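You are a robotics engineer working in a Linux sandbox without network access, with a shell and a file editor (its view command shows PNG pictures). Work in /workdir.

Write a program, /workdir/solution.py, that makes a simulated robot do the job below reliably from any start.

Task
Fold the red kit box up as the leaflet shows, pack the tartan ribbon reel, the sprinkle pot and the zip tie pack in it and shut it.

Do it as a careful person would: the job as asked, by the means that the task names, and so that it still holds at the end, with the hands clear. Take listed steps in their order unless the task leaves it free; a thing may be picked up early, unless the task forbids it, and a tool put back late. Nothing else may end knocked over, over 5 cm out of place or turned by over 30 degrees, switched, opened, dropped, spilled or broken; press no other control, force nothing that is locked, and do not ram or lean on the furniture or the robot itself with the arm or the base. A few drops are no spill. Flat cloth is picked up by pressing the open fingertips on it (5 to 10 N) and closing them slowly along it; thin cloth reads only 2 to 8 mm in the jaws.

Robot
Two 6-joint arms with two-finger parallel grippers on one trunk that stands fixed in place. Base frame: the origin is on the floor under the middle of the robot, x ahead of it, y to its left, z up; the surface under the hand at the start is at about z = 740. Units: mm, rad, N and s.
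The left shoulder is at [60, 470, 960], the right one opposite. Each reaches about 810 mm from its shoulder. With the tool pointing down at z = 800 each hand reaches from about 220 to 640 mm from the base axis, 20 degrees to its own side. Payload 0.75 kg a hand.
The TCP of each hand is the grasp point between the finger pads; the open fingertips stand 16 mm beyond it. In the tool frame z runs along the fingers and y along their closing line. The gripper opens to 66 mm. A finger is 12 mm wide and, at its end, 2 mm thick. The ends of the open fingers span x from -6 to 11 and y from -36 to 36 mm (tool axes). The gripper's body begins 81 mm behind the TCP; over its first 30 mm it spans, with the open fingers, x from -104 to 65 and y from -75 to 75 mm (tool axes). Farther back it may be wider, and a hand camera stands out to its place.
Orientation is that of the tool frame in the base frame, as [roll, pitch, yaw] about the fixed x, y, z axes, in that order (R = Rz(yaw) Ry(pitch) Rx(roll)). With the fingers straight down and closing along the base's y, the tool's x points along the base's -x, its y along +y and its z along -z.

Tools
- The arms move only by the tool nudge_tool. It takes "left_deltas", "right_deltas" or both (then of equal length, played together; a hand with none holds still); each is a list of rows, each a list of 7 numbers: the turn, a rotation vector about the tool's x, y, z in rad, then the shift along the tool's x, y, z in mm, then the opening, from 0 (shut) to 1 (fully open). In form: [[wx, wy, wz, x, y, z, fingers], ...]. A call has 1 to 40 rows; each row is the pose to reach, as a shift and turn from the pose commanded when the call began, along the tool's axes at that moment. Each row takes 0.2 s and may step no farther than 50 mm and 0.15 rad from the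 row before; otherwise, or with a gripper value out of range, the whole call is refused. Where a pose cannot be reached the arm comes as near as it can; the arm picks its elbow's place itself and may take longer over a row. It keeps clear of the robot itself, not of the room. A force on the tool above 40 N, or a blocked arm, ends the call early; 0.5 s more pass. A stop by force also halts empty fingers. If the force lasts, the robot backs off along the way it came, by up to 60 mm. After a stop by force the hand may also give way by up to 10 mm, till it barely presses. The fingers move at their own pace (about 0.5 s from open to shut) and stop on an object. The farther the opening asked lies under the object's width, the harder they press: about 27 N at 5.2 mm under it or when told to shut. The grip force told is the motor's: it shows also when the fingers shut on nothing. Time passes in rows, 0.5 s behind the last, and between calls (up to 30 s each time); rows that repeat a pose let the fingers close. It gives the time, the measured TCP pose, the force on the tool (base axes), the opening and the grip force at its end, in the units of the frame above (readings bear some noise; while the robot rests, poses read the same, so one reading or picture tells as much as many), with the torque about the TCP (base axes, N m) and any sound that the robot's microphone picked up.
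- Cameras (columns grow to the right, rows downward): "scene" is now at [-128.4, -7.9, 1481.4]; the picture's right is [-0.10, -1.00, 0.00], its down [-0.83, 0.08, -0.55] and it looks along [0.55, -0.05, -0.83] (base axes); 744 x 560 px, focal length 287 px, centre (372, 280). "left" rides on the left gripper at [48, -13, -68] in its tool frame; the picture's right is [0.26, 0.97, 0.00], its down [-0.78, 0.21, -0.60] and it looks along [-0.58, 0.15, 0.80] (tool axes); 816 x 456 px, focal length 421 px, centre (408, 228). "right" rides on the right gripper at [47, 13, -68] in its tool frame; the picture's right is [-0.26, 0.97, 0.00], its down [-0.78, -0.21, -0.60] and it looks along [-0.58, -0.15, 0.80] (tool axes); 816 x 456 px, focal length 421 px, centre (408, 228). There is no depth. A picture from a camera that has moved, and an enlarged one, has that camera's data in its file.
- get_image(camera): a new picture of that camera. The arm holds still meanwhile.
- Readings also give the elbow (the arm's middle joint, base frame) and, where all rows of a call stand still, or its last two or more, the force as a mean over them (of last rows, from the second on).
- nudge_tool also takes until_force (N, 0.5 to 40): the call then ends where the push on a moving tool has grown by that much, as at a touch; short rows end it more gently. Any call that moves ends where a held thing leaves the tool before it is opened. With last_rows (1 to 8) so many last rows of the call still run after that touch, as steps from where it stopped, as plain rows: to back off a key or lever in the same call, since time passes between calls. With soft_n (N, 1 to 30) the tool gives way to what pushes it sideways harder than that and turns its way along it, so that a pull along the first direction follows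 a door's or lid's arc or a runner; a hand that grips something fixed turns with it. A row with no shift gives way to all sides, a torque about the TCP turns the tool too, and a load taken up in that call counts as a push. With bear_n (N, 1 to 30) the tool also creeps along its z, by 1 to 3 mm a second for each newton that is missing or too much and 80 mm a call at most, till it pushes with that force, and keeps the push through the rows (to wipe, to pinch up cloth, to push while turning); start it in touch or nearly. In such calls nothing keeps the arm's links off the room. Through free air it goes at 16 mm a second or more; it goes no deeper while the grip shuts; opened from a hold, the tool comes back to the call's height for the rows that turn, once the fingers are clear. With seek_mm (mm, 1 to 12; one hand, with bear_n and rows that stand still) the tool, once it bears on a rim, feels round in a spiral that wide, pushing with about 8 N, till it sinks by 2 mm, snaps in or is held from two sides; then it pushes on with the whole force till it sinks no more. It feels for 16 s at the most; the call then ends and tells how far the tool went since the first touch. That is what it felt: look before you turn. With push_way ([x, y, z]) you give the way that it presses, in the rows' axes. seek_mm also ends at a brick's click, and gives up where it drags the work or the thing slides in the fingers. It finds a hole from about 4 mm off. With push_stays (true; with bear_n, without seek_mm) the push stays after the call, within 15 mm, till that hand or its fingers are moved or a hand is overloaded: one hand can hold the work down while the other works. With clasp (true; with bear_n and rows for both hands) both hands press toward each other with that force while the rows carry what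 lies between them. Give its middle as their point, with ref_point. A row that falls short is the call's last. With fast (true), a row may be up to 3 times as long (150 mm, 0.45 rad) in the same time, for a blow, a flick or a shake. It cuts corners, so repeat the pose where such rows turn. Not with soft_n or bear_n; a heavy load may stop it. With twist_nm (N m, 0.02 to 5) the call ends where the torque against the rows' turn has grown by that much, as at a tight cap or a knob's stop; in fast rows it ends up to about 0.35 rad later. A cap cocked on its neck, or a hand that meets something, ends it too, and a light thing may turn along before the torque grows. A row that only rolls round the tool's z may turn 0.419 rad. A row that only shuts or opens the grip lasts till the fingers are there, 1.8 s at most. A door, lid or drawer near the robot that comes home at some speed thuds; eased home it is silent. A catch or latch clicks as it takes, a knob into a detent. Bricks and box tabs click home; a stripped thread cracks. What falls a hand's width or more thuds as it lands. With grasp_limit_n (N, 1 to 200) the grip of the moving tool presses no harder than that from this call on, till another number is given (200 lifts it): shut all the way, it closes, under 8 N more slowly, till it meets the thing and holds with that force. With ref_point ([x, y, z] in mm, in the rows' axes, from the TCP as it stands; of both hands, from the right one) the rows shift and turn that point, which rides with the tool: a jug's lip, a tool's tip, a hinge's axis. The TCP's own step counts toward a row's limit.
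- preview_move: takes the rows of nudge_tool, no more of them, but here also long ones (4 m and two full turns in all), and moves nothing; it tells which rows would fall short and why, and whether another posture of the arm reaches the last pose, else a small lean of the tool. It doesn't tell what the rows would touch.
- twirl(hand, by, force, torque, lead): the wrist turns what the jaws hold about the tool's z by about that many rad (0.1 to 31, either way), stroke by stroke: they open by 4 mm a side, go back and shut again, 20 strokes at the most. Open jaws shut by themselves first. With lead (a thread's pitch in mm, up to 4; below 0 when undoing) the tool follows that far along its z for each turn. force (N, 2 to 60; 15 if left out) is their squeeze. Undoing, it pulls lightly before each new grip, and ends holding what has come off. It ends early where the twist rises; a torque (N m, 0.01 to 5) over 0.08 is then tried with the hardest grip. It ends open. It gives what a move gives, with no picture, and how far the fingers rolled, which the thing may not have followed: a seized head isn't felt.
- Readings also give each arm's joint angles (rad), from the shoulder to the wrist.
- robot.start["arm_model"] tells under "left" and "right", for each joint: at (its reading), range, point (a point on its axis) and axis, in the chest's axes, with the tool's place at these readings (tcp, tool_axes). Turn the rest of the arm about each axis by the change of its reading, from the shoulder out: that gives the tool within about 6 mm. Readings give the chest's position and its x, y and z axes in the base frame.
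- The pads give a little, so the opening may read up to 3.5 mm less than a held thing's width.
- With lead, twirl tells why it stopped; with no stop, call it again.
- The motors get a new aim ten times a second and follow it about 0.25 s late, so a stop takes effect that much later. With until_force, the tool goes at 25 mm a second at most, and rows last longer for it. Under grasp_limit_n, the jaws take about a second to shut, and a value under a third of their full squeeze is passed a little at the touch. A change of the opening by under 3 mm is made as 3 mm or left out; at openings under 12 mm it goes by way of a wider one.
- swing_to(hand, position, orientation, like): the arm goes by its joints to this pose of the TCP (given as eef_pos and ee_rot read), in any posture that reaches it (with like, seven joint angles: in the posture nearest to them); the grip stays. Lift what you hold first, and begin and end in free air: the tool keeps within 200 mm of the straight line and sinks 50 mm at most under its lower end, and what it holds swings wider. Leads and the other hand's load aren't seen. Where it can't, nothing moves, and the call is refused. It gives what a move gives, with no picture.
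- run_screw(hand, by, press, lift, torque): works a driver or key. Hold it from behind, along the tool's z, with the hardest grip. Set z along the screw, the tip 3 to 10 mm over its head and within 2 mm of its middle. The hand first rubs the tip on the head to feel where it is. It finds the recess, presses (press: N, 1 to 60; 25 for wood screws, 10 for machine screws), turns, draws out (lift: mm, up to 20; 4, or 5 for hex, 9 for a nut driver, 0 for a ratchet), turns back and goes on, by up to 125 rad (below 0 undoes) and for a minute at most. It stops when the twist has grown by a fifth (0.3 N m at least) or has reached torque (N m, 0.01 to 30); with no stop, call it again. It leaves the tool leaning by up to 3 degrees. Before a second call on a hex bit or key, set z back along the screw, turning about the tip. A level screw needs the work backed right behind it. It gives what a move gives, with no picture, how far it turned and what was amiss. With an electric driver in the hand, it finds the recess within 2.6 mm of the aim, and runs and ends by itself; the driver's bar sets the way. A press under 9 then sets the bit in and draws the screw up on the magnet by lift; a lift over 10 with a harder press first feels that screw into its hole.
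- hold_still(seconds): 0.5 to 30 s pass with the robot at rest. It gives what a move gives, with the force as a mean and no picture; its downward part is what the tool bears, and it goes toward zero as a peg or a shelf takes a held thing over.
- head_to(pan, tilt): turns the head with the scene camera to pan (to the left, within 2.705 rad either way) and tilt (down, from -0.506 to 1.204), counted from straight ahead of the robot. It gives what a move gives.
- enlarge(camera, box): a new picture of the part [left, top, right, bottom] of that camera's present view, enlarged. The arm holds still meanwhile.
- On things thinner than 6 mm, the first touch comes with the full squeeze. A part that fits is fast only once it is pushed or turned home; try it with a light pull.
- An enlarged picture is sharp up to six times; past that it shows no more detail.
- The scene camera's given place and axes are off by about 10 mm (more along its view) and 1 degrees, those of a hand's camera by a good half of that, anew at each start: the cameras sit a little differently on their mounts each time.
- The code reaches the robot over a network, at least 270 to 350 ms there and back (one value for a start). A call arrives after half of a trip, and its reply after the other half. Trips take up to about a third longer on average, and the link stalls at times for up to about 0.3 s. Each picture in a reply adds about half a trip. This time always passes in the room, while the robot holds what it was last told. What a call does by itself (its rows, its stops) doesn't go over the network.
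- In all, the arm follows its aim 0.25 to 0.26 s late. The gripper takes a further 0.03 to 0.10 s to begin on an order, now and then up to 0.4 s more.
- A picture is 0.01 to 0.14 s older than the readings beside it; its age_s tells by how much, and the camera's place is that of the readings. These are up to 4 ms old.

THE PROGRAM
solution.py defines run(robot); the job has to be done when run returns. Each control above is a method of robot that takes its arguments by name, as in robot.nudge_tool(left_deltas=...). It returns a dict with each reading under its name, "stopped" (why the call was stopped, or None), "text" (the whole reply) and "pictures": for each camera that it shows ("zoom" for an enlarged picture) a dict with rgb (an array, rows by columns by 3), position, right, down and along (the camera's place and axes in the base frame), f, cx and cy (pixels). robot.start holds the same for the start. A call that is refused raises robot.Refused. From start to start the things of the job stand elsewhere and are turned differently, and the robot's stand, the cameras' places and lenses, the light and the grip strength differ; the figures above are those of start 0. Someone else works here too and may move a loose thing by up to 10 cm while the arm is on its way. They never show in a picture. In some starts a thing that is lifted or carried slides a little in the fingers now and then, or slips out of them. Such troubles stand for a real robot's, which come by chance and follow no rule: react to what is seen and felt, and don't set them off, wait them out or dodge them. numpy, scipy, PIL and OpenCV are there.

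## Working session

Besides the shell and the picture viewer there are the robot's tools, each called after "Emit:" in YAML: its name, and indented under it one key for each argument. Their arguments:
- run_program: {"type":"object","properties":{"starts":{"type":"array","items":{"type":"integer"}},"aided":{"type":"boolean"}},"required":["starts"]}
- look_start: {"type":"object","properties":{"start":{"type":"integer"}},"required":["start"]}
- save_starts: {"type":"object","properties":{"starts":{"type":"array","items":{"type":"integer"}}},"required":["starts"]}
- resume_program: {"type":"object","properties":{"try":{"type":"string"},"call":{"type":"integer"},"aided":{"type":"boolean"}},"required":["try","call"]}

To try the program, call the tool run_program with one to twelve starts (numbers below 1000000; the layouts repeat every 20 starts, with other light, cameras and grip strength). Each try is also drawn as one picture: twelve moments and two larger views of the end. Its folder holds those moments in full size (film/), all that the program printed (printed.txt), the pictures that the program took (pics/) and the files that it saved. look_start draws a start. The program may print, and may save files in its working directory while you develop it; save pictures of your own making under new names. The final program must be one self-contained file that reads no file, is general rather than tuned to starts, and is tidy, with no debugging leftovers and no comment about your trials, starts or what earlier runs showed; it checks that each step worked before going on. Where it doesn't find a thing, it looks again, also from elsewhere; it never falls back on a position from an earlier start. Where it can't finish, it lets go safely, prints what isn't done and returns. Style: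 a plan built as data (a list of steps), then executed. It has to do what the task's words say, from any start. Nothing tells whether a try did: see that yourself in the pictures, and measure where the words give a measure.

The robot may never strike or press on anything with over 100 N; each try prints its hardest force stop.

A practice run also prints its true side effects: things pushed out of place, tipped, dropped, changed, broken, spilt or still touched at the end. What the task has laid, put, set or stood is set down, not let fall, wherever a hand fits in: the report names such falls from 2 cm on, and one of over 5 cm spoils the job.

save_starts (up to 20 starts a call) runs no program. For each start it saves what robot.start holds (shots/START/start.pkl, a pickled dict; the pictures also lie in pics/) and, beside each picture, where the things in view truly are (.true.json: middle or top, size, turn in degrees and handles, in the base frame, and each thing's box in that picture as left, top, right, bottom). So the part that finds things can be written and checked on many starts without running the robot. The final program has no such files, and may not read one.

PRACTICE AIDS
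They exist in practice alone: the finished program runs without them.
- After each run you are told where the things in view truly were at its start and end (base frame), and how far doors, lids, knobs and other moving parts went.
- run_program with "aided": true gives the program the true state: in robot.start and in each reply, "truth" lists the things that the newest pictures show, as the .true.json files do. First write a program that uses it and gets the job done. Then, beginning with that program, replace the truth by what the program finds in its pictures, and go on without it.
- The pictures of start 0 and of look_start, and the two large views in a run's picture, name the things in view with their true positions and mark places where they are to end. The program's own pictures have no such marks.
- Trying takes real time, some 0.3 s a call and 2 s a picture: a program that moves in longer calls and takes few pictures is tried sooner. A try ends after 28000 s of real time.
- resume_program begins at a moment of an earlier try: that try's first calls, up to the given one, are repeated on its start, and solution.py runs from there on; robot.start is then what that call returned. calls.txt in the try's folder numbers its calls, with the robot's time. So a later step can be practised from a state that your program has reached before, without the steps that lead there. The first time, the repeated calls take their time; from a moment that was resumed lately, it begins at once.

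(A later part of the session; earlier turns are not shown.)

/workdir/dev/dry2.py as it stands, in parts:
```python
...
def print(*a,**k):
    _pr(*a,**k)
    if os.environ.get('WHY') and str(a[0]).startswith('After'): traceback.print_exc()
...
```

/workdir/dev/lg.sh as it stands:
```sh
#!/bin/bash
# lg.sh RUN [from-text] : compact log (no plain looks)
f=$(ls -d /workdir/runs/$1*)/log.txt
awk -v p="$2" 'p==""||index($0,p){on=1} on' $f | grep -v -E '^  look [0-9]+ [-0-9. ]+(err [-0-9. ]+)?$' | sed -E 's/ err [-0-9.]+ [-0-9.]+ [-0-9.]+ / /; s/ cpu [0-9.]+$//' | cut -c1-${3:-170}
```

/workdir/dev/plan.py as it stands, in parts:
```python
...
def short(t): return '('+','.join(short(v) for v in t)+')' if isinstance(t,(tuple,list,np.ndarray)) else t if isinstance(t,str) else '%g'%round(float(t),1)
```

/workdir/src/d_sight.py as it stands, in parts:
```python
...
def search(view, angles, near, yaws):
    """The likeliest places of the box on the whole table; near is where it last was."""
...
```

Emit:
run_program:
  starts: [41,42,43,44,48,52,59,46]
  aided: true

```text
start 41: the program ran to its end; ended at 1226 s after 422 calls; force stops 1, the hardest at 40 N; side effects: none; picture: runs/074_start41/film.png
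truly, at the start (base frame, mm): red kit box middle [410.0, -230.0, 741.0], turned 165.0 degrees; tartan ribbon reel middle [326.0, 133.0, 756.0], turned -88.0 degrees; red kit box inside top [410.0, -232.0, 743.0], turned 165.0 degrees; sprinkle pot middle [411.0, 136.0, 757.0], turned -88.0 degrees; zip tie pack middle [496.0, 139.0, 754.0], turned -88.0 degrees; trims tray middle [416.0, 136.0, 746.0], turned -88.0 degrees; red kit box right side middle [292.0, -199.0, 741.0], turned to 0.0 degrees (shut 90.0, open 0.0); red kit box front wall middle [442.0, -107.0, 741.0], turned to -0.0 degrees (shut 90.0, open 0.0); red kit box right front ear middle [324.0, -76.0, 741.0], turned to -0.0 degrees (shut 90.0, open 0.0); red kit box back wall middle [378.0, -353.0, 741.0], turned to -0.0 degrees (shut 90.0, open 0.0); red kit box right back ear middle [260.0, -322.0, 741.0], turned to 0.0 degrees (shut 90.0, open 0.0); red kit box wall top middle [449.0, -79.0, 741.0], turned to -0.0 degrees (shut 90.0, open 0.0); red kit box inner wall middle [456.0, -51.0, 741.0], turned to 0.0 degrees (shut 90.0, open 0.0); red kit box left side middle [528.0, -261.0, 741.0], turned to 0.0 degrees (shut 90.0, open 0.0); red kit box left front ear middle [560.0, -137.0, 741.0], turned to -0.0 degrees (shut 90.0, open 0.0); red kit box left back ear middle [496.0, -383.0, 741.0], turned to 0.0 degrees (shut 90.0, open 0.0)
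truly, at the end (base frame, mm): red kit box middle [338.0, -71.0, 741.0], turned -177.0 degrees; tartan ribbon reel middle [362.0, -87.0, 755.0], turned -158.0 degrees; zip tie pack middle [295.0, -59.0, 753.0], turned -87.0 degrees; towel middle [480.0, 333.0, 761.0], its own corners [[614.0, 347.0, 742.0], [541.0, 395.0, 741.0], [345.0, 269.0, 763.0], [471.0, 348.0, 783.0]], 21% lying open; red t-shirt middle [524.0, -803.0, 772.0], its own corners (two of the hem, then the upper outer ends) [[520.0, -724.0, 741.0], [528.0, -796.0, 741.0], [426.0, -852.0, 741.0], [601.0, -748.0, 741.0]], the middle of its top edge [501.0, -887.0, 745.0], 21% lying open; trims tray middle [416.0, 136.0, 746.0], turned -88.0 degrees
truly, parts that move: red kit box right side turns from 90 (shut) to 0 (open) degrees: 0 at the start, 0 to 159.3 on the way, 91.1 at the end; red kit box front wall turns from 90 (shut) to 0 (open) degrees: -0 at the start, -0 to 90.5 on the way, 89.5 at the end; red kit box right front ear turns from 90 (shut) to 0 (open) degrees: -0 at the start, -73.6 to 134 on the way, 89.6 at the end; red kit box back wall turns from 90 (shut) to 0 (open) degrees: -0 at the start, -0 to 90.6 on the way, 87.6 at the end; red kit box right back ear turns from 90 (shut) to 0 (open) degrees: 0 at the start, -73.5 to 138.4 on the way, 89.5 at the end; red kit box wall top turns from 90 (shut) to 0 (open) degrees: -0 at the start, -0.1 to 93.6 on the way, 88.8 at the end; red kit box inner wall turns from 90 (shut) to 0 (open) degrees: 0 at the start, -1.6 to 110.1 on the way, 90.4 at the end; red kit box left side turns from 90 (shut) to 0 (open) degrees: 0 at the start, 0 to 161.2 on the way, 91.5 at the end
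Trying to tuck the inner wall in: a move ended early (stopped in row 14 (left hand): the force on the tool passed its limit at 40 N (the readings are from after the stop); the commanded pose is now the measured one).

start 42: the program ran to its end; ended at 1035 s after 347 calls; force stops 0; side effects: none; picture: runs/074_start42/film.png
truly, at the start (base frame, mm): red kit box middle [318.0, -115.0, 741.0], turned -163.0 degrees; tartan ribbon reel middle [550.0, 256.0, 756.0], turned 93.0 degrees; red kit box inside top [319.0, -117.0, 743.0], turned -163.0 degrees; sprinkle pot middle [465.0, 251.0, 757.0], turned 93.0 degrees; zip tie pack middle [380.0, 246.0, 754.0], turned 93.0 degrees; trims tray middle [460.0, 251.0, 746.0], turned 93.0 degrees; red kit box front wall middle [282.0, 7.0, 741.0], turned to -0.0 degrees (shut 90.0, open 0.0); red kit box left side middle [435.0, -81.0, 741.0], turned to 0.0 degrees (shut 90.0, open 0.0); red kit box left front ear middle [399.0, 41.0, 741.0], turned to -0.0 degrees (shut 90.0, open 0.0); red kit box wall top middle [274.0, 34.0, 741.0], turned to -0.0 degrees (shut 90.0, open 0.0); red kit box inner wall middle [266.0, 62.0, 741.0], turned to 0.0 degrees (shut 90.0, open 0.0); red kit box right side middle [201.0, -150.0, 741.0], turned to 0.0 degrees (shut 90.0, open 0.0); red kit box back wall middle [355.0, -237.0, 741.0], turned to -0.0 degrees (shut 90.0, open 0.0); towel middle [430.0, 433.0, 761.0], its own corners [[564.0, 447.0, 742.0], [491.0, 495.0, 741.0], [295.0, 369.0, 763.0], [421.0, 448.0, 783.0]], 21% lying open; red kit box left back ear middle [471.0, -202.0, 741.0], turned to 0.0 degrees (shut 90.0, open 0.0); red kit box right back ear middle [237.0, -272.0, 741.0],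 turned to 0.0 degrees (shut 90.0, open 0.0)
truly, at the end (base frame, mm): red kit box middle [336.0, -67.0, 741.0], turned -180.0 degrees; tartan ribbon reel middle [363.0, -81.0, 755.0], turned -9.0 degrees; zip tie pack middle [292.0, -61.0, 753.0], turned 89.0 degrees; towel middle [430.0, 433.0, 761.0], its own corners [[564.0, 447.0, 742.0], [491.0, 495.0, 741.0], [295.0, 369.0, 763.0], [421.0, 448.0, 783.0]], 21% lying open; red t-shirt middle [474.0, -703.0, 772.0], its own corners (two of the hem, then the upper outer ends) [[470.0, -624.0, 741.0], [478.0, -696.0, 741.0], [376.0, -752.0, 741.0], [551.0, -648.0, 741.0]], the middle of its top edge [451.0, -787.0, 745.0], 21% lying open; trims tray middle [460.0, 251.0, 746.0], turned 93.0 degrees
truly, parts that move: red kit box front wall turns from 90 (shut) to 0 (open) degrees: -0 at the start, -0.1 to 90.5 on the way, 89.5 at the end; red kit box left side turns from 90 (shut) to 0 (open) degrees: 0 at the start, 0 to 160.7 on the way, 90.9 at the end; red kit box left front ear turns from 90 (shut) to 0 (open) degrees: -0 at the start, -78 to 98.1 on the way, 89.6 at the end; red kit box wall top turns from 90 (shut) to 0 (open) degrees: -0 at the start, -0.1 to 93.4 on the way, 88.1 at the end; red kit box inner wall turns from 90 (shut) to 0 (open) degrees: 0 at the start, 0 to 109.6 on the way, 91.3 at the end; red kit box right side turns from 90 (shut) to 0 (open) degrees: 0 at the start, 0 to 160.5 on the way, 91.4 at the end; red kit box back wall turns from 90 (shut) to 0 (open) degrees: -0 at the start, -0 to 90.6 on the way, 87.6 at the end; red kit box left back ear turns from 90 (shut) to 0 (open) degrees: 0 at the start, -77.9 to 125.9 on the way, 89.5 at the end

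start 43: the program ran to its end; ended at 1144 s after 385 calls; force stops 0; side effects: none; picture: runs/074_start43/film.png
truly, at the start (base frame, mm): red kit box middle [358.0, -177.0, 741.0], turned 163.0 degrees; tartan ribbon reel middle [312.0, 148.0, 756.0], turned -91.0 degrees; red kit box inside top [358.0, -179.0, 743.0], turned 163.0 degrees; sprinkle pot middle [397.0, 147.0, 757.0], turned -91.0 degrees; zip tie pack middle [482.0, 145.0, 754.0], turned -91.0 degrees; red kit box right side middle [242.0, -141.0, 741.0], turned to 0.0 degrees (shut 90.0, open 0.0); red kit box front wall middle [396.0, -56.0, 741.0], turned to -0.0 degrees (shut 90.0, open 0.0); red kit box right front ear middle [280.0, -20.0, 741.0], turned to -0.0 degrees (shut 90.0, open 0.0); red kit box wall top middle [405.0, -28.0, 741.0], turned to -0.0 degrees (shut 90.0, open 0.0); red kit box inner wall middle [413.0, -1.0, 741.0], turned to 0.0 degrees (shut 90.0, open 0.0); red kit box back wall middle [321.0, -299.0, 741.0], turned to -0.0 degrees (shut 90.0, open 0.0); red kit box left side middle [475.0, -214.0, 741.0], turned to 0.0 degrees (shut 90.0, open 0.0); red kit box right back ear middle [204.0, -263.0, 741.0], turned to 0.0 degrees (shut 90.0, open 0.0); trims tray middle [402.0, 147.0, 746.0], turned -91.0 degrees; red kit box left front ear middle [513.0, -92.0, 741.0], turned to -0.0 degrees (shut 90.0, open 0.0); red kit box left back ear middle [438.0, -335.0, 741.0], turned to 0.0 degrees (shut 90.0, open 0.0)
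truly, at the end (base frame, mm): red kit box middle [360.0, -85.0, 741.0], turned -179.0 degrees; zip tie pack middle [319.0, -83.0, 753.0], turned -89.0 degrees; towel middle [480.0, 333.0, 761.0], its own corners [[614.0, 347.0, 742.0], [541.0, 395.0, 741.0], [345.0, 269.0, 763.0], [471.0, 348.0, 783.0]], 21% lying open; red t-shirt middle [524.0, -803.0, 772.0], its own corners (two of the hem, then the upper outer ends) [[520.0, -724.0, 741.0], [528.0, -796.0, 741.0], [426.0, -852.0, 741.0], [601.0, -748.0, 741.0]], the middle of its top edge [501.0, -887.0, 745.0], 21% lying open; trims tray middle [402.0, 147.0, 746.0], turned -91.0 degrees; red kit box back wall middle [363.0, -187.0, 767.0], turned to 87.6 degrees (shut 90.0, open 0.0); red kit box right back ear middle [295.0, -185.0, 767.0], turned to 89.5 degrees (shut 90.0, open 0.0)
truly, parts that move: red kit box right side turns from 90 (shut) to 0 (open) degrees: 0 at the start, 0 to 160.6 on the way, 90.4 at the end; red kit box front wall turns from 90 (shut) to 0 (open) degrees: -0 at the start, -0 to 90.5 on the way, 89.5 at the end; red kit box right front ear turns from 90 (shut) to 0 (open) degrees: -0 at the start, -77.9 to 134.9 on the way, 89.6 at the end; red kit box wall top turns from 90 (shut) to 0 (open) degrees: -0 at the start, -0.1 to 93.8 on the way, 82.2 at the end; red kit box inner wall turns from 90 (shut) to 0 (open) degrees: 0 at the start, -0.7 to 109.9 on the way, 96.9 at the end; red kit box back wall turns from 90 (shut) to 0 (open) degrees: -0 at the start, -0.4 to 90.5 on the way, 87.6 at the end; red kit box left side turns from 90 (shut) to 0 (open) degrees: 0 at the start, 0 to 160.9 on the way, 90.4 at the end; red kit box right back ear turns from 90 (shut) to 0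 (open) degrees: 0 at the start, -77.9 to 136.8 on the way, 89.5 at the end
Trying to fold the left front ear: the left hand does not reach.

start 44: the program ran to its end; ended at 1103 s after 370 calls; force stops 0; side effects: none; picture: runs/074_start44/film.png
truly, at the start (base frame, mm): red kit box middle [290.0, -155.0, 741.0], turned 166.0 degrees; tartan ribbon reel middle [506.0, 190.0, 756.0], turned 96.0 degrees; red kit box inside top [290.0, -156.0, 743.0], turned 166.0 degrees; sprinkle pot middle [422.0, 181.0, 757.0], turned 96.0 degrees; zip tie pack middle [337.0, 171.0, 754.0], turned 96.0 degrees; trims tray middle [417.0, 180.0, 746.0], turned 96.0 degrees; towel middle [430.0, 383.0, 761.0], its own corners [[564.0, 397.0, 742.0], [491.0, 445.0, 741.0], [295.0, 319.0, 763.0], [421.0, 398.0, 783.0]], 21% lying open; red kit box front wall middle [322.0, -31.0, 741.0], turned to -0.0 degrees (shut 90.0, open 0.0); red kit box inner wall middle [336.0, 24.0, 741.0], turned to 0.0 degrees (shut 90.0, open 0.0); red kit box wall top middle [329.0, -3.0, 741.0], turned to -0.0 degrees (shut 90.0, open 0.0); red kit box right front ear middle [203.0, -1.0, 741.0], turned to -0.0 degrees (shut 90.0, open 0.0); red kit box left front ear middle [440.0, -61.0, 741.0], turned to -0.0 degrees (shut 90.0, open 0.0); red kit box left side middle [409.0, -185.0, 741.0], turned to 0.0 degrees (shut 90.0, open 0.0); red kit box back wall middle [259.0, -278.0, 741.0], turned to -0.0 degrees (shut 90.0, open 0.0); red kit box left back ear middle [377.0, -308.0, 741.0], turned to 0.0 degrees (shut 90.0, open 0.0); leaflet middle [622.0, -226.0, 873.0], turned -83.0 degrees
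truly, at the end (base frame, mm): red kit box middle [363.0, -85.0, 741.0], turned -178.0 degrees; tartan ribbon reel middle [390.0, -103.0, 755.0], turned 129.0 degrees; zip tie pack middle [318.0, -84.0, 753.0], turned 92.0 degrees; towel middle [430.0, 383.0, 761.0], its own corners [[564.0, 397.0, 742.0], [491.0, 445.0, 741.0], [295.0, 319.0, 763.0], [421.0, 398.0, 783.0]], 21% lying open; red t-shirt middle [474.0, -753.0, 772.0], its own corners (two of the hem, then the upper outer ends) [[470.0, -674.0, 741.0], [478.0, -746.0, 741.0], [376.0, -802.0, 741.0], [551.0, -698.0, 741.0]], the middle of its top edge [451.0, -837.0, 745.0], 21% lying open; trims tray middle [417.0, 180.0, 746.0], turned 96.0 degrees; red kit box back wall middle [367.0, -188.0, 767.0], turned to 87.6 degrees (shut 90.0, open 0.0); red kit box right back ear middle [299.0, -187.0, 766.0], turned to 89.5 degrees (shut 90.0, open 0.0)
truly, parts that move: red kit box front wall turns from 90 (shut) to 0 (open) degrees: -0 at the start, -0 to 90.5 on the way, 89.5 at the end; red kit box inner wall turns from 90 (shut) to 0 (open) degrees: 0 at the start, -1.6 to 109.6 on the way, 90.9 at the end; red kit box wall top turns from 90 (shut) to 0 (open) degrees: -0 at the start, -0.1 to 88.7 on the way, 88.4 at the end; red kit box right front ear turns from 90 (shut) to 0 (open) degrees: -0 at the start, -77.4 to 133.2 on the way, 89.6 at the end; red kit box left front ear turns from 90 (shut) to 0 (open) degrees: -0 at the start, -78.9 to 106.4 on the way, 89.6 at the end; red kit box left side turns from 90 (shut) to 0 (open) degrees: 0 at the start, 0 to 161 on the way, 91.3 at the end; red kit box back wall turns from 90 (shut) to 0 (open) degrees: -0 at the start, -0 to 90.6 on the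 way, 87.6 at the end; red kit box left back ear turns from 90 (shut) to 0 (open) degrees: 0 at the start, -78.9 to 142.4 on the way, 89.5 at the end
Trying to fold the left front ear: the hands find no postures for it.

start 48: the program ran to its end; ended at 604 s after 244 calls; force stops 3, the hardest at 42 N; side effects: none; picture: runs/074_start48/film.png
truly, at the start (base frame, mm): red kit box middle [328.0, -245.0, 741.0], turned -177.0 degrees; tartan ribbon reel middle [508.0, 108.0, 756.0], turned 100.0 degrees; red kit box inside top [328.0, -247.0, 743.0], turned -177.0 degrees; sprinkle pot middle [424.0, 93.0, 757.0], turned 100.0 degrees; zip tie pack middle [340.0, 78.0, 754.0], turned 100.0 degrees; trims tray middle [419.0, 92.0, 746.0], turned 100.0 degrees; red kit box back wall middle [335.0, -372.0, 741.0], turned to -0.0 degrees (shut 90.0, open 0.0); red kit box left side middle [450.0, -238.0, 741.0], turned to 0.0 degrees (shut 90.0, open 0.0); red kit box inner wall middle [317.0, -61.0, 741.0], turned to 0.0 degrees (shut 90.0, open 0.0); red kit box left back ear middle [456.0, -365.0, 741.0], turned to 0.0 degrees (shut 90.0, open 0.0); towel middle [430.0, 283.0, 761.0], its own corners [[564.0, 298.0, 742.0], [491.0, 345.0, 741.0], [295.0, 219.0, 763.0], [420.0, 298.0, 783.0]], 21% lying open; red kit box wall top middle [319.0, -89.0, 741.0], turned to -0.0 degrees (shut 90.0, open 0.0); red kit box right side middle [206.0, -252.0, 741.0], turned to 0.0 degrees (shut 90.0, open 0.0); red kit box front wall middle [321.0, -118.0, 741.0], turned to -0.0 degrees (shut 90.0, open 0.0); red kit box right back ear middle [213.0, -378.0, 741.0], turned to 0.0 degrees (shut 90.0, open 0.0); red kit box left front ear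 middle [442.0, -111.0, 741.0], turned to -0.0 degrees (shut 90.0, open 0.0)
truly, at the end (base frame, mm): red kit box middle [413.0, -227.0, 742.0], turned -177.0 degrees; tartan ribbon reel middle [508.0, 108.0, 756.0], turned 100.0 degrees; red kit box inside top [413.0, -229.0, 743.0], turned -177.0 degrees; sprinkle pot middle [424.0, 93.0, 757.0], turned 100.0 degrees; zip tie pack middle [340.0, 78.0, 754.0], turned 100.0 degrees; red kit box right lid wing middle [314.0, -485.0, 742.0], turned to 0.1 degrees (shut 90.0, open 0.0); red kit box lid flap middle [432.0, -593.0, 742.0], turned to 0.0 degrees (shut 90.0, open 0.0); red kit box lid middle [425.0, -476.0, 741.0], turned to 0.0 degrees (shut 90.0, open 0.0); red kit box right back ear middle [314.0, -358.0, 766.0], turned to -12.6 degrees (shut 90.0, open 0.0); towel middle [430.0, 283.0, 761.0], its own corners [[564.0, 298.0, 742.0], [491.0, 345.0, 741.0], [295.0, 219.0, 763.0], [420.0, 298.0, 783.0]], 21% lying open; red kit box left lid wing middle [538.0, -474.0, 742.0], turned to 0.1 degrees (shut 90.0, open 0.0); red kit box back wall middle [419.0, -354.0, 741.0], turned to -0.0 degrees (shut 90.0, open 0.0); red kit box left back ear middle [529.0, -343.0, 768.0], turned to -35.5 degrees (shut 90.0, open 0.0); red t-shirt middle [475.0, -853.0, 772.0], its own corners (two of the hem, then the upper outer ends) [[470.0, -774.0, 741.0], [478.0, -846.0, 741.0], [376.0, -902.0, 741.0], [552.0, -798.0, 741.0]], the middle of its top edge [452.0, -937.0, 745.0], 21% lying open; red kit box right side middle [313.0, -232.0, 767.0], turned to 83.7 degrees (shut 90.0, open 0.0); red kit box left side middle [506.0, -222.0, 767.0], turned to 95.6 degrees (shut 90.0, open 0.0)
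truly, parts that move: red kit box back wall turns from 90 (shut) to 0 (open) degrees: -0 at the start, -0 to -0 on the way, -0 at the end; red kit box left side turns from 90 (shut) to 0 (open) degrees: 0 at the start, 0 to 160.7 on the way, 95.6 at the end; red kit box inner wall turns from 90 (shut) to 0 (open) degrees: 0 at the start, 0 to 0.1 on the way, 0 at the end; red kit box left back ear turns from 90 (shut) to 0 (open) degrees: 0 at the start, -77.9 to 0 on the way, -35.5 at the end; red kit box wall top turns from 90 (shut) to 0 (open) degrees: -0 at the start, -0.1 to -0 on the way, -0 at the end; red kit box right side turns from 90 (shut) to 0 (open) degrees: 0 at the start, 0 to 147.8 on the way, 83.7 at the end; red kit box front wall turns from 90 (shut) to 0 (open) degrees: -0 at the start, -0 to 0.1 on the way, 0 at the end; red kit box right back ear turns from 90 (shut) to 0 (open) degrees: 0 at the start, -31.5 to 0 on the way, -12.6 at the end
Trying to find the blank: a hand camera saw too little of it.
Trying to fold the right side: a move ended early (out of reach).
Trying to fold the right side: a move ended early (out of reach).
Trying to fold the right side: a move ended early (stopped in row 37 (right hand): the force on the tool passed its limit at 40 N (the readings are from after the stop); the commanded pose is now the measured one).
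Trying to fold the right side: a move ended early (stopped in row 21 (right hand): the force on the tool passed its limit at 41 N (the readings are from after the stop); the commanded pose is now the measured one).
Trying to fold the right side: a move ended early (stopped in row 21 (right hand): the force on the tool passed its limit at 42 N (the readings are from after the stop); the commanded pose is now the measured one).
NOT DONE fold the right side

start 52: the program ran to its end; ended at 1063 s after 366 calls; force stops 0; side effects: none; picture: runs/074_start52/film.png
truly, at the start (base frame, mm): red kit box middle [331.0, -275.0, 741.0], turned 170.0 degrees; tartan ribbon reel middle [374.0, 95.0, 756.0], turned -92.0 degrees; red kit box inside top [330.0, -276.0, 743.0], turned 170.0 degrees; sprinkle pot middle [458.0, 92.0, 757.0], turned -92.0 degrees; zip tie pack middle [543.0, 89.0, 754.0], turned -92.0 degrees; red kit box left side middle [451.0, -295.0, 741.0], turned to 0.0 degrees (shut 90.0, open 0.0); red kit box left back ear middle [430.0, -420.0, 741.0], turned to 0.0 degrees (shut 90.0, open 0.0); red kit box back wall middle [310.0, -400.0, 741.0], turned to -0.0 degrees (shut 90.0, open 0.0); red kit box inner wall middle [362.0, -93.0, 741.0], turned to 0.0 degrees (shut 90.0, open 0.0); trims tray middle [463.0, 92.0, 746.0], turned -92.0 degrees; red kit box wall top middle [357.0, -121.0, 741.0], turned to -0.0 degrees (shut 90.0, open 0.0); red kit box left front ear middle [472.0, -169.0, 741.0], turned to -0.0 degrees (shut 90.0, open 0.0); red kit box right front ear middle [232.0, -129.0, 741.0], turned to -0.0 degrees (shut 90.0, open 0.0); red kit box front wall middle [352.0, -149.0, 741.0], turned to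 -0.0 degrees (shut 90.0, open 0.0); red kit box left lid wing middle [399.0, -543.0, 741.0], turned to 0.0 degrees (shut 90.0, open 0.0); red kit box right side middle [210.0, -254.0, 741.0], turned to -0.0 degrees (shut 90.0, open 0.0)
truly, at the end (base frame, mm): red kit box middle [330.0, -99.0, 741.0], turned -177.0 degrees; zip tie pack middle [288.0, -96.0, 753.0], turned -87.0 degrees; towel middle [480.0, 283.0, 761.0], its own corners [[614.0, 297.0, 742.0], [541.0, 345.0, 741.0], [345.0, 219.0, 763.0], [471.0, 298.0, 783.0]], 21% lying open; red t-shirt middle [524.0, -853.0, 772.0], its own corners (two of the hem, then the upper outer ends) [[520.0, -774.0, 741.0], [528.0, -846.0, 741.0], [426.0, -902.0, 741.0], [601.0, -798.0, 741.0]], the middle of its top edge [501.0, -937.0, 745.0], 21% lying open; red kit box back wall middle [336.0, -201.0, 767.0], turned to 87.6 degrees (shut 90.0, open 0.0); red kit box left back ear middle [403.0, -193.0, 766.0], turned to 89.5 degrees (shut 90.0, open 0.0)
truly, parts that move: red kit box left side turns from 90 (shut) to 0 (open) degrees: 0 at the start, 0 to 160.9 on the way, 91.5 at the end; red kit box left back ear turns from 90 (shut) to 0 (open) degrees: 0 at the start, -78.4 to 151.4 on the way, 89.5 at the end; red kit box back wall turns from 90 (shut) to 0 (open) degrees: -0 at the start, -0.2 to 90.6 on the way, 87.6 at the end; red kit box inner wall turns from 90 (shut) to 0 (open) degrees: 0 at the start, -1.6 to 109.3 on the way, 87.8 at the end; red kit box wall top turns from 90 (shut) to 0 (open) degrees: -0 at the start, -0 to 93.2 on the way, 91.6 at the end; red kit box left front ear turns from 90 (shut) to 0 (open) degrees: -0 at the start, -78.5 to 140.8 on the way, 89.6 at the end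; red kit box right front ear turns from 90 (shut) to 0 (open) degrees: -0 at the start, -74.4 to 149.9 on the way, 89.6 at the end; red kit box front wall turns from 90 (shut) to 0 (open) degrees: -0 at the start, -0 to 90.5 on the way, 89.5 at the end

start 59: the program ran to its end; ended at 495 s after 203 calls; force stops 5, the hardest at 46 N; side effects: none; picture: runs/074_start59/film.png
truly, at the start (base frame, mm): red kit box middle [439.0, -287.0, 741.0], turned 179.0 degrees; tartan ribbon reel middle [375.0, 73.0, 756.0], turned -87.0 degrees; red kit box inside top [439.0, -289.0, 743.0], turned 179.0 degrees; sprinkle pot middle [460.0, 77.0, 757.0], turned -87.0 degrees; zip tie pack middle [544.0, 81.0, 754.0], turned -87.0 degrees; red kit box back wall middle [436.0, -414.0, 741.0], turned to -0.0 degrees (shut 90.0, open 0.0); red kit box right side middle [317.0, -284.0, 741.0], turned to 0.0 degrees (shut 90.0, open 0.0); red kit box right back ear middle [314.0, -411.0, 741.0], turned to 0.0 degrees (shut 90.0, open 0.0); red kit box left side middle [561.0, -290.0, 741.0], turned to 0.0 degrees (shut 90.0, open 0.0); red kit box left back ear middle [558.0, -417.0, 741.0], turned to 0.0 degrees (shut 90.0, open 0.0); trims tray middle [465.0, 77.0, 746.0], turned -87.0 degrees; red kit box front wall middle [442.0, -160.0, 741.0], turned to -0.0 degrees (shut 90.0, open 0.0); red kit box lid middle [432.0, -536.0, 741.0], turned to 0.0 degrees (shut 90.0, open 0.0); leaflet middle [707.0, -277.0, 873.0], turned -90.0 degrees; red kit box wall top middle [443.0, -131.0, 741.0], turned to -0.0 degrees (shut 90.0, open 0.0); red kit box right lid wing middle [320.0, -537.0, 741.0], turned to 0.0 degrees (shut 90.0, open 0.0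)
truly, at the end (base frame, mm): red kit box middle [415.0, -233.0, 742.0], turned -180.0 degrees; tartan ribbon reel middle [375.0, 73.0, 756.0], turned -87.0 degrees; red kit box inside top [415.0, -234.0, 743.0], turned -180.0 degrees; sprinkle pot middle [460.0, 77.0, 757.0], turned -87.0 degrees; zip tie pack middle [544.0, 81.0, 754.0], turned -87.0 degrees; red kit box right lid wing middle [304.0, -486.0, 742.0], turned to 0.0 degrees (shut 90.0, open 0.0); red kit box lid flap middle [417.0, -599.0, 742.0], turned to 0.0 degrees (shut 90.0, open 0.0); red kit box lid middle [416.0, -482.0, 741.0], turned to 0.0 degrees (shut 90.0, open 0.0); red kit box right back ear middle [312.0, -360.0, 766.0], turned to -8.4 degrees (shut 90.0, open 0.0); red kit box left lid wing middle [528.0, -485.0, 742.0], turned to 0.0 degrees (shut 90.0, open 0.0); red kit box back wall middle [416.0, -360.0, 741.0], turned to -0.0 degrees (shut 90.0, open 0.0); towel middle [530.0, 283.0, 761.0], its own corners [[664.0, 297.0, 742.0], [591.0, 345.0, 741.0], [395.0, 219.0, 763.0], [521.0, 298.0, 783.0]], 21% lying open; red kit box left back ear middle [538.0, -359.0, 742.0], turned to 0.1 degrees (shut 90.0, open 0.0); red kit box right side middle [316.0, -233.0, 767.0], turned to 83.4 degrees (shut 90.0, open 0.0); red t-shirt middle [574.0, -853.0, 772.0], its own corners (two of the hem, then the upper outer ends) [[570.0, -774.0, 741.0], [578.0, -846.0, 741.0], [476.0, -902.0, 741.0], [651.0, -798.0, 741.0]], the middle of its top edge [551.0, -937.0, 745.0], 21% lying open
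truly, parts that move: red kit box back wall turns from 90 (shut) to 0 (open) degrees: -0 at the start, -0 to -0 on the way, -0 at the end; red kit box right side turns from 90 (shut) to 0 (open) degrees: 0 at the start, 0 to 146.2 on the way, 83.4 at the end; red kit box right back ear turns from 90 (shut) to 0 (open) degrees: 0 at the start, -26 to 0.1 on the way, -8.4 at the end; red kit box left side turns from 90 (shut) to 0 (open) degrees: 0 at the start, 0 to 0 on the way, 0 at the end; red kit box left back ear turns from 90 (shut) to 0 (open) degrees: 0 at the start, 0 to 0.1 on the way, 0.1 at the end; red kit box front wall turns from 90 (shut) to 0 (open) degrees: -0 at the start, -0 to -0 on the way, 0 at the end; red kit box lid turns from 90 (shut) to 0 (open) degrees: 0 at the start, 0 to 0 on the way, 0 at the end; red kit box wall top turns from 90 (shut) to 0 (open) degrees: -0 at the start, -0.1 to -0 on the way, -0.1 at the end
Trying to find the blank: the left hand cannot look at the blank.
Trying to fold the right side: a move ended early (out of reach).
Trying to fold the right side: a move ended early (stopped in row 14 (right hand): the force on the tool passed its limit at 40 N (the readings are from after the stop); the commanded pose is now the measured one).
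Trying to fold the right side: a move ended early (stopped in row 37 (right hand): the force on the tool passed its limit at 40 N (the readings are from after the stop); the commanded pose is now the measured one).
Trying to fold the right side: a move ended early (stopped in row 21 (right hand): the force on the tool passed its limit at 40 N (the readings are from after the stop); the commanded pose is now the measured one).
Trying to fold the right side: a move ended early (stopped in row 21 (right hand): the force on the tool passed its limit at 46 N (the readings are from after the stop); the commanded pose is now the measured one).
NOT DONE fold the right side

start 46: the program ran to its end; ended at 1079 s after 360 calls; force stops 0; side effects: none; picture: runs/074_start46/film.png
truly, at the start (base frame, mm): red kit box middle [360.0, -143.0, 741.0], turned 159.0 degrees; tartan ribbon reel middle [325.0, 176.0, 756.0], turned -96.0 degrees; red kit box inside top [359.0, -145.0, 743.0], turned 159.0 degrees; sprinkle pot middle [409.0, 167.0, 757.0], turned -96.0 degrees; zip tie pack middle [494.0, 158.0, 754.0], turned -96.0 degrees; trims tray middle [414.0, 167.0, 746.0], turned -96.0 degrees; red kit box right front ear middle [292.0, 20.0, 741.0], turned to -0.0 degrees (shut 90.0, open 0.0); red kit box right side middle [246.0, -99.0, 741.0], turned to 0.0 degrees (shut 90.0, open 0.0); red kit box inner wall middle [426.0, 29.0, 741.0], turned to 0.0 degrees (shut 90.0, open 0.0); red kit box wall top middle [416.0, 3.0, 741.0], turned to -0.0 degrees (shut 90.0, open 0.0); red kit box front wall middle [406.0, -24.0, 741.0], turned to -0.0 degrees (shut 90.0, open 0.0); red kit box right back ear middle [201.0, -218.0, 741.0],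 turned to 0.0 degrees (shut 90.0, open 0.0); red kit box back wall middle [314.0, -262.0, 741.0], turned to -0.0 degrees (shut 90.0, open 0.0); towel middle [430.0, 383.0, 761.0], its own corners [[564.0, 397.0, 742.0], [491.0, 445.0, 741.0], [295.0, 319.0, 763.0], [421.0, 398.0, 783.0]], 21% lying open; red kit box left side middle [474.0, -187.0, 741.0], turned to 0.0 degrees (shut 90.0, open 0.0); red kit box left front ear middle [520.0, -68.0, 741.0], turned to -0.0 degrees (shut 90.0, open 0.0)
truly, at the end (base frame, mm): red kit box middle [355.0, -89.0, 741.0], turned 180.0 degrees; tartan ribbon reel middle [385.0, -103.0, 755.0], turned -168.0 degrees; zip tie pack middle [312.0, -88.0, 753.0], turned -90.0 degrees; towel middle [430.0, 383.0, 761.0], its own corners [[564.0, 397.0, 742.0], [491.0, 445.0, 741.0], [295.0, 319.0, 763.0], [421.0, 398.0, 783.0]], 21% lying open; red t-shirt middle [474.0, -753.0, 772.0], its own corners (two of the hem, then the upper outer ends) [[470.0, -674.0, 741.0], [478.0, -746.0, 741.0], [376.0, -802.0, 741.0], [551.0, -698.0, 741.0]], the middle of its top edge [451.0, -837.0, 745.0], 21% lying open; trims tray middle [414.0, 167.0, 746.0], turned -96.0 degrees; red kit box back wall middle [354.0, -192.0, 767.0], turned to 87.6 degrees (shut 90.0, open 0.0); red kit box right back ear middle [286.0, -187.0, 767.0], turned to 89.5 degrees (shut 90.0, open 0.0)
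truly, parts that move: red kit box right front ear turns from 90 (shut) to 0 (open) degrees: -0 at the start, -78.5 to 133.8 on the way, 89.6 at the end; red kit box right side turns from 90 (shut) to 0 (open) degrees: 0 at the start, 0 to 160.8 on the way, 90.2 at the end; red kit box inner wall turns from 90 (shut) to 0 (open) degrees: 0 at the start, -1.5 to 109.7 on the way, 90.2 at the end; red kit box wall top turns from 90 (shut) to 0 (open) degrees: -0 at the start, -0.1 to 93.6 on the way, 89 at the end; red kit box front wall turns from 90 (shut) to 0 (open) degrees: -0 at the start, -0 to 90.5 on the way, 89.4 at the end; red kit box right back ear turns from 90 (shut) to 0 (open) degrees: 0 at the start, -78.5 to 95.8 on the way, 89.5 at the end; red kit box back wall turns from 90 (shut) to 0 (open) degrees: -0 at the start, -0 to 90.5 on the way, 87.6 at the end; red kit box left side turns from 90 (shut) to 0 (open) degrees: 0 at the start, 0 to 160.9 on the way, 90.4 at the end
```

```bash
cd /workdir; dev/lg.sh 074_start48 "FOLD THE RIGHT SIDE" 190 | head -40; echo; dev/lg.sh 074_start59 "" 190 | grep -v spot | head -30
```

```text
FOLD THE RIGHT SIDE try 0 call 143 t 322
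  slide 143 370 -237 179.9 -> 385 -222 190.0 ['l(55,-180)', 'r(-55,230)']
  plan 154 r 4.1 (-40,5,0,-1) l 2.9 (-15,-80)
   # 161 ["right hand out of reach, approached as far as the arm can: row 5 (row 5: the arm would meet the robot's body; short by 8.0 mm and 0.0 rad)"]
  !! 161 Trying to fold the right side: a move ended early (out of reach).
   # 163 ["right hand out of reach, approached as far as the arm can: row 1 (row 1: the arm would meet the robot's body; short by 42.0 mm and 0.052 rad)"]
   # 164 ["right hand out of reach, approached as far as the arm can: row 1 (row 1: the arm would meet the robot's body; short by 45.0 mm and 0.0 rad)"]
   # 165 ["right hand out of reach, approached as far as the arm can: row 1 (row 1: the arm would meet the robot's body; short by 45.0 mm and 0.0 rad)"]
  look 170 390 -221 189.3 rs=0/0 rfe=-1/0 rbe=-0/0
FOLD THE RIGHT SIDE try 1 call 170 t 389
  plan 170 r 2.8 (-40,5,0,-1) l 2.9 (-15,-80)
   # 177 ["right hand out of reach, approached as far as the arm can: row 5 (row 5: the arm would meet the robot's body; short by 5.0 mm and 0.0 rad)"]
  !! 177 Trying to fold the right side: a move ended early (out of reach).
   # 179 ["right hand out of reach, approached as far as the arm can: row 1 (row 1: the arm would meet the robot's body; short by 43.0 mm and 0.07 rad)"]
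   # 180 ["right hand out of reach, approached as far as the arm can: row 1 (row 1: the arm would meet the robot's body; short by 46.0 mm and 0.0 rad)"]
   # 181 ["right hand out of reach, approached as far as the arm can: row 1 (row 1: the arm would meet the robot's body; short by 45.0 mm and 0.0 rad)"]
  look 186 391 -220 189.1 rs=0/0 rfe=-1/0 rbe=-0/0
FOLD THE RIGHT SIDE try 2 call 186 t 436
  plan 186 r 2.1 (-40,5,0,-1) l 2.9 (-15,-80)
  look 195 392 -220 189.4 rs?0/10
   # 197 ['stopped in row 37 (right hand): the force on the tool passed its limit at 40 N (the readings are from after the stop); the commanded pose is now the measured one']
  !! 197 Trying to fold the right side: a move ended early (stopped in row 37 (right hand): the force on the tool passed its limit at 40 N (the readings are from after the stop); the command
  look 204 419 -219 184.5 rs=83/82 rfe=-11/-11 rbe=-11/-11 lbe?-45/-38
FOLD THE RIGHT SIDE try 3 call 204 t 500
  plan 204 r 1.5 (-80,10,0,-1) l 3.2 (15,-80)
  look 206 420 -219 184.5 lbe?-45/-38
  look 209 419 -219 184.5 lbe?-45/-38
   # 211 ['stopped in row 21 (right hand): the force on the tool passed its limit at 41 N (the readings are from after the stop); the commanded pose is now the measured one']
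  !! 211 Trying to fold the right side: a move ended early (stopped in row 21 (right hand): the force on the tool passed its limit at 41 N (the readings are from after the stop); the command
  look 218 436 -217 183.8 rs=84/84 rfe=-19/-19 rbe=-11/-12 lfe?-45/-30 lbe?-45/-35
FOLD THE RIGHT SIDE try 4 call 218 t 542
  slide 218 436 -217 183.8 -> 385 -234 180.0 ['l(55,-180)', 'r(-55,230)']
  look 221 436 -217 183.9 lfe?-45/-30 lbe?-45/-35
  look 225 396 -230 180.8 lfe?-45/-30 lbe?-45/-35
  look 227 386 -234 180.6 lfe?-45/-30 lbe?-45/-35
  plan 228 r 1.5 (-80,10,0,-1) l 3.1 (15,-80)
  look 230 385 -234 180.5 lfe?-45/-35 lbe?-45/-35
  look 233 386 -234 180.5 lfe?-45/-35 lbe?-45/-35
   # 235 ['stopped in row 21 (right hand): the force on the tool passed its limit at 42 N (the readings are from after the stop); the commanded pose is now the measured one']
  !! 235 Trying to fold the right side: a move ended early (stopped in row 21 (right hand): the force on the tool passed its limit at 42 N (the readings are from after the stop); the command

FIND THE BLANK try 0 call 0 t 0
  !! 31 Trying to find the blank: the left hand cannot look at the blank.
FIND THE BLANK try 1 call 33 t 70
  calib 0.66 ('l', [0.2, 0.6, -0.7, -1.2, 1.5, -0.8], [0.9, 0.1, 0.6]) ('r', [1.6, 0.5, -0.4, -4.0, 0.3, 1.0], [1.6, 0.4, 0.7]) ['platform', 0, 'leaflet', 'tray']
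FOLD THE RIGHT SIDE try 0 call 92 t 175
  slide 92 437 -286 178.7 -> 385 -234 190.0 ['l(55,-180)', 'r(-55,230)']
  plan 102 r 4.1 (-40,5,0,-1) l 3.1 (15,-80)
   # 110 ["right hand out of reach, approached as far as the arm can: row 6 (row 6: the arm would meet the robot's body; short by 5.0 mm and 0.0 rad)"]
  !! 110 Trying to fold the right side: a move ended early (out of reach).
   # 112 ["right hand out of reach, approached as far as the arm can: row 1 (row 1: the arm would meet the robot's body; short by 47.0 mm and 0.07 rad)"]
   # 113 ['stopped in row 3 (right hand): the force on the tool passed its limit at 44 N (the readings are from after the stop); the commanded pose is now the measured one']
  look 119 393 -230 188.7 rs=-0/0 rfe?0/0 rbe=-0/0
FOLD THE RIGHT SIDE try 1 call 119 t 260
  plan 119 r 1.6 (-40,5,0,-1) l 2.9 (15,-80)
   # 126 ['stopped in row 14 (right hand): the force on the tool passed its limit at 40 N (the readings are from after the stop); the commanded pose is now the measured one']
  !! 126 Trying to fold the right side: a move ended early (stopped in row 14 (right hand): the force on the tool passed its limit at 40 N (the readings are from after the stop); the command
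  look 133 394 -230 188.5 rs=-0/0 rfe?0/0 rbe=-0/0
FOLD THE RIGHT SIDE try 2 call 133 t 308
  plan 133 r 1.4 (-40,5,0,-1) l 3.0 (15,-80)
  look 142 395 -229 188.9 rs?-0/9
   # 144 ['stopped in row 37 (right hand): the force on the tool passed its limit at 40 N (the readings are from after the stop); the commanded pose is now the measured one']
  !! 144 Trying to fold the right side: a move ended early (stopped in row 37 (right hand): the force on the tool passed its limit at 40 N (the readings are from after the stop); the command
  look 151 424 -224 188.1 rs=81/81 rfe=-12/-11 rbe=-8/-8
FOLD THE RIGHT SIDE try 3 call 151 t 372
  slide 151 424 -224 188.1 -> 385 -234 180.0 ['l(55,-180)', 'r(-55,230)']
  plan 163 r 1.5 (-80,10,0,-1) l 3.1 (15,-80)
   # 170 ['stopped in row 21 (right hand): the force on the tool passed its limit at 40 N (the readings are from after the stop); the commanded pose is now the measured one']
  !! 170 Trying to fold the right side: a move ended early (stopped in row 21 (right hand): the force on the tool passed its limit at 40 N (the readings are from after the stop); the command
  look 177 416 -231 180.0 rs=83/83 rfe=-20/-20 rbe=-8/-8
FOLD THE RIGHT SIDE try 4 call 177 t 432
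```

View /workdir/runs/074_start52/film.png

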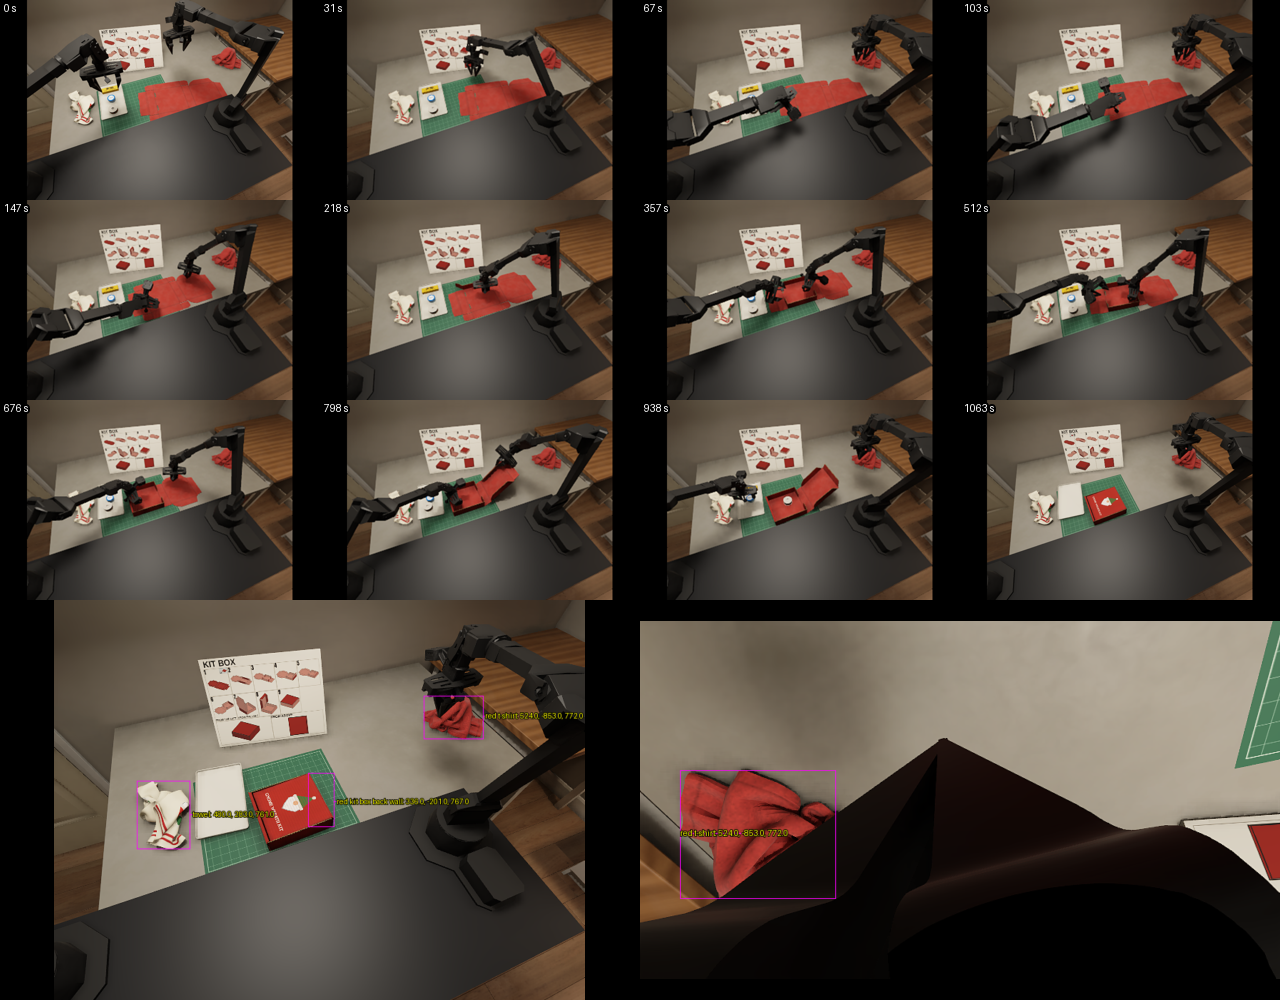

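```bash
cd /workdir && cat > dev/sides.py <<'E'
import re,glob,sys
for d in sorted(sum((glob.glob('runs/'+a+'*') for a in sys.argv[1:]),[])):
    try: L=open(d+'/detail.txt').read().split('\n')
    except: continue
    step='';plan='';done=False
    for i,l in enumerate(L):
        if ' try ' in l and l[:1].isupper(): step=l; done=False
        if l.startswith('  plan'): plan=l
        if 'SIDE' in step and not done and re.search(r'\| [lr]\d\d at -?[3456]\d -?\d+ [123]\d short [-\d ]+push -?[0345] -?0 -?[0789] ',l):
            o=[]; w=plan.split()[2]; done=True
            for m in L[i:i+5]:
                f=[x for x in m.split('|')[1:] if x.strip().startswith(w)]; g=[x for x in m.split('|')[1:] if not x.strip().startswith(w)]
                if f and g: o.append(re.sub(r'.* at (.*) short.* F (.*) gap.* grip (.*)',r'[\1|\2|\3]',f[0]).strip()+('h'+re.sub(r'.* at (.*) short.* F (.*) gap.*',r'(\1|\2)',g[0]).strip() if not o else ''))
            print(d[10:],step[9:10],' '.join(plan.split()[2:-2]),*o[:3])
E
python3 dev/sides.py 074; grep -B2 -A4 "^197 " runs/074_start48/detail.txt | cut -c1-220
```

```text
196 nudg t472 | l0 at -13 -76 6 short -1 -0 0 push 0 0 -21 F -3 6 23 gap 60 grip 0.1 | r6 at 123 6 32 short 0 -1 1 push 0 0 0 F -2 -2 5 gap 62 grip 0.1
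   # 197 ['stopped in row 37 (right hand): the force on the tool passed its limit at 40 N (the readings are from after the stop); the commanded pose is now the measured one']
197 nudg t481 | l37 at -15 -77 6 short -0 0 -0 push 1 -0 -21 F -2 4 -1 gap 60 grip 0.0 | r37 at 44 4 25 short -2 1 -11 push -2 0 -9 F -1 -2 7 gap 35 grip 1.5
  !! 197 Trying to fold the right side: a move ended early (stopped in row 37 (right hand): the force on the tool passed its limit at 40 N (the readings are from after the stop); the commanded pose is now the measured on
198 nudg t484 | l9 at -17 -102 56 short 2 -6 -17 push 0 0 0 F -8 15 -6 gap 66 grip 0.1
199 nudg t486 | r9 at 45 3 77 short 3 1 -7 push 0 0 0 F 1 1 -7 gap 66 grip 0.2
200 nudg t491 | l20 at -48 -701 247 short -2 1 -2 push 0 0 0 F -9 1 1 gap 66 grip 0.1Traceback (most recent call last):
  File "/workdir/dev/sides.py", line 10, in <module>
    o=[]; w=plan.split()[2]; done=True
            ~~~~~~~~~~~~^^^
IndexError: list index out of range
```

```bash
cd /workdir && sed -i "s/l.startswith('  plan')/l.lstrip().startswith('plan')/; s/'SIDE' in step/'SIDE try' in step/" dev/sides.py && python3 dev/sides.py 074
```

```text
Traceback (most recent call last):
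  File "/workdir/dev/sides.py", line 10, in <module>
    o=[]; w=plan.split()[2]; done=True
            ~~~~~~~~~~~~^^^
IndexError: list index out of range
```

```bash
cd /workdir && python3 - <<'E'
s=open('dev/sides.py').read().replace("if 'SIDE try' in step and not done","if plan and 'SIDE try' in step and not done").replace("step=l; done=False","step=l; done=False; plan=''")
s=s.replace(r"""'\| [lr]\d\d at -?[3456]\d -?\d+ [123]\d short [-\d ]+push -?[0345] -?0 -?[0789] '""",r"""'\| [lr]\d\d at -?[3456]\d -?\d+ [123]\d short [-\d ]+push -?[2345] -?0 -[789] '""")
open('dev/sides.py','w').write(s)
E
python3 dev/sides.py 074
```

```text
tart41 R r 0.8 (-40,5,0,-1) l 2.3 (-45,-80) [43 5 26|12 9 23|3.1]h(-48 -78 6|5 -6 22) [40 5 20|8 8 20|1.6] [39 6 17|3 7 12|0.0]
tart41 L r 1.6 (-40,5,0,1) l 0.8 (15,-80) [-45 6 26|-7 -1 22|0.0]h(16 -76 5|0 2 22) [-43 6 23|5 11 24|0.0] [-39 6 17|4 9 23|0.0]
tart42 L r 1.6 (40,85,0,1) l 1.6 (45,40) [-47 84 26|-9 -2 17|2.0]h(42 43 5|3 -3 24) [-45 84 23|-12 -2 18|3.2] [-42 84 17|1 5 16|3.1]
tart42 R r 4.1 (-80,-35,0,-1) l 0.6 (-15,-80) [45 -35 26|13 15 22|3.6]h(-15 -76 7|1 -3 22) [41 -35 20|9 11 17|2.3] [40 -35 17|2 1 15|1.8]
tart43 L r 1.0 (0,45,0,1) l 2.4 (45,0) [-47 44 27|-8 -2 19|1.1]h(42 2 5|-1 6 20) [-45 45 24|-2 3 22|1.0] [-41 45 17|-2 1 19|2.1]
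tart43 R r 1.6 (-80,10,0,-1) l 3.1 (-15,-80) [46 11 24|17 13 24|3.7]h(-13 -76 6|-2 -2 22) [42 11 16|13 11 18|3.4] [41 11 16|5 3 17|4.2]
tart44 L r 1.4 (0,85,0,1) l 1.3 (45,0) [-46 85 26|-5 1 22|0.0]h(44 3 5|4 -5 22) [-44 85 23|-2 4 24|0.0] [-41 85 17|-3 2 19|1.7]
tart44 R r 1.6 (-80,10,0,-1) l 1.8 (-15,-80) [43 10 26|14 12 24|3.1]h(-14 -77 7|-1 -3 23) [41 10 22|11 10 22|0.5] [39 10 17|7 8 16|0.4]
tart46 L r 1.5 (0,45,0,1) l 1.7 (45,0) [-47 45 26|-8 -1 16|1.4]h(42 2 6|2 1 22) [-45 45 23|-9 -0 19|1.8] [-42 45 17|-10 -2 17|2.3]
tart46 R r 0.8 (-80,-35,0,1) l 1.8 (-15,-80) [44 -35 26|15 16 24|3.4]h(-14 -77 6|4 -7 23) [40 -34 20|10 12 19|2.1] [39 -34 17|1 1 18|2.0]
tart48 L r 1.0 (-80,-35,0,1) l 2.2 (45,-80) [-46 -35 25|-8 -2 18|0.6]h(42 -78 6|4 -4 22) [-45 -35 23|-5 0 21|0.3] [-41 -35 17|-3 2 17|2.4]
tart48 R r 2.1 (-40,5,0,-1) l 2.9 (-15,-80) [44 4 25|-1 -2 7|1.5]h(-15 -77 6|-2 4 -1)
tart48 R r 1.5 (-80,10,0,-1) l 3.2 (15,-80) [44 9 27|-3 -2 7|1.5]h(10 -78 6|-4 5 1)
tart48 R r 1.5 (-80,10,0,-1) l 3.1 (15,-80) [46 10 28|2 0 3|0.0]h(11 -78 7|1 -4 -0)
tart52 L r 1.2 (-80,-35,0,1) l 1.8 (45,-80) [-46 -36 26|-9 -1 20|0.5]h(42 -78 5|-1 7 19) [-44 -36 24|1 6 22|0.0] [-40 -36 17|2 4 19|0.6]
tart52 R r 0.8 (-40,5,0,-1) l 3.3 (-15,-80) [44 4 25|13 7 23|3.6]h(-16 -78 6|-6 3 22) [41 4 20|9 4 19|1.4] [40 4 18|3 -0 13|1.1]
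tart59 R r 1.4 (-40,5,0,-1) l 3.0 (15,-80) [42 3 26|1 -1 4|1.2]h(12 -77 7|-1 -1 0)
tart59 R r 1.5 (-80,10,0,-1) l 3.1 (15,-80) [44 9 28|0 0 5|1.2]h(10 -79 7|1 -4 2)
tart59 R r 1.5 (-80,10,0,-1) l 3.1 (15,-80) [45 8 28|3 1 3|1.6]h(11 -78 7|3 -8 3)
```

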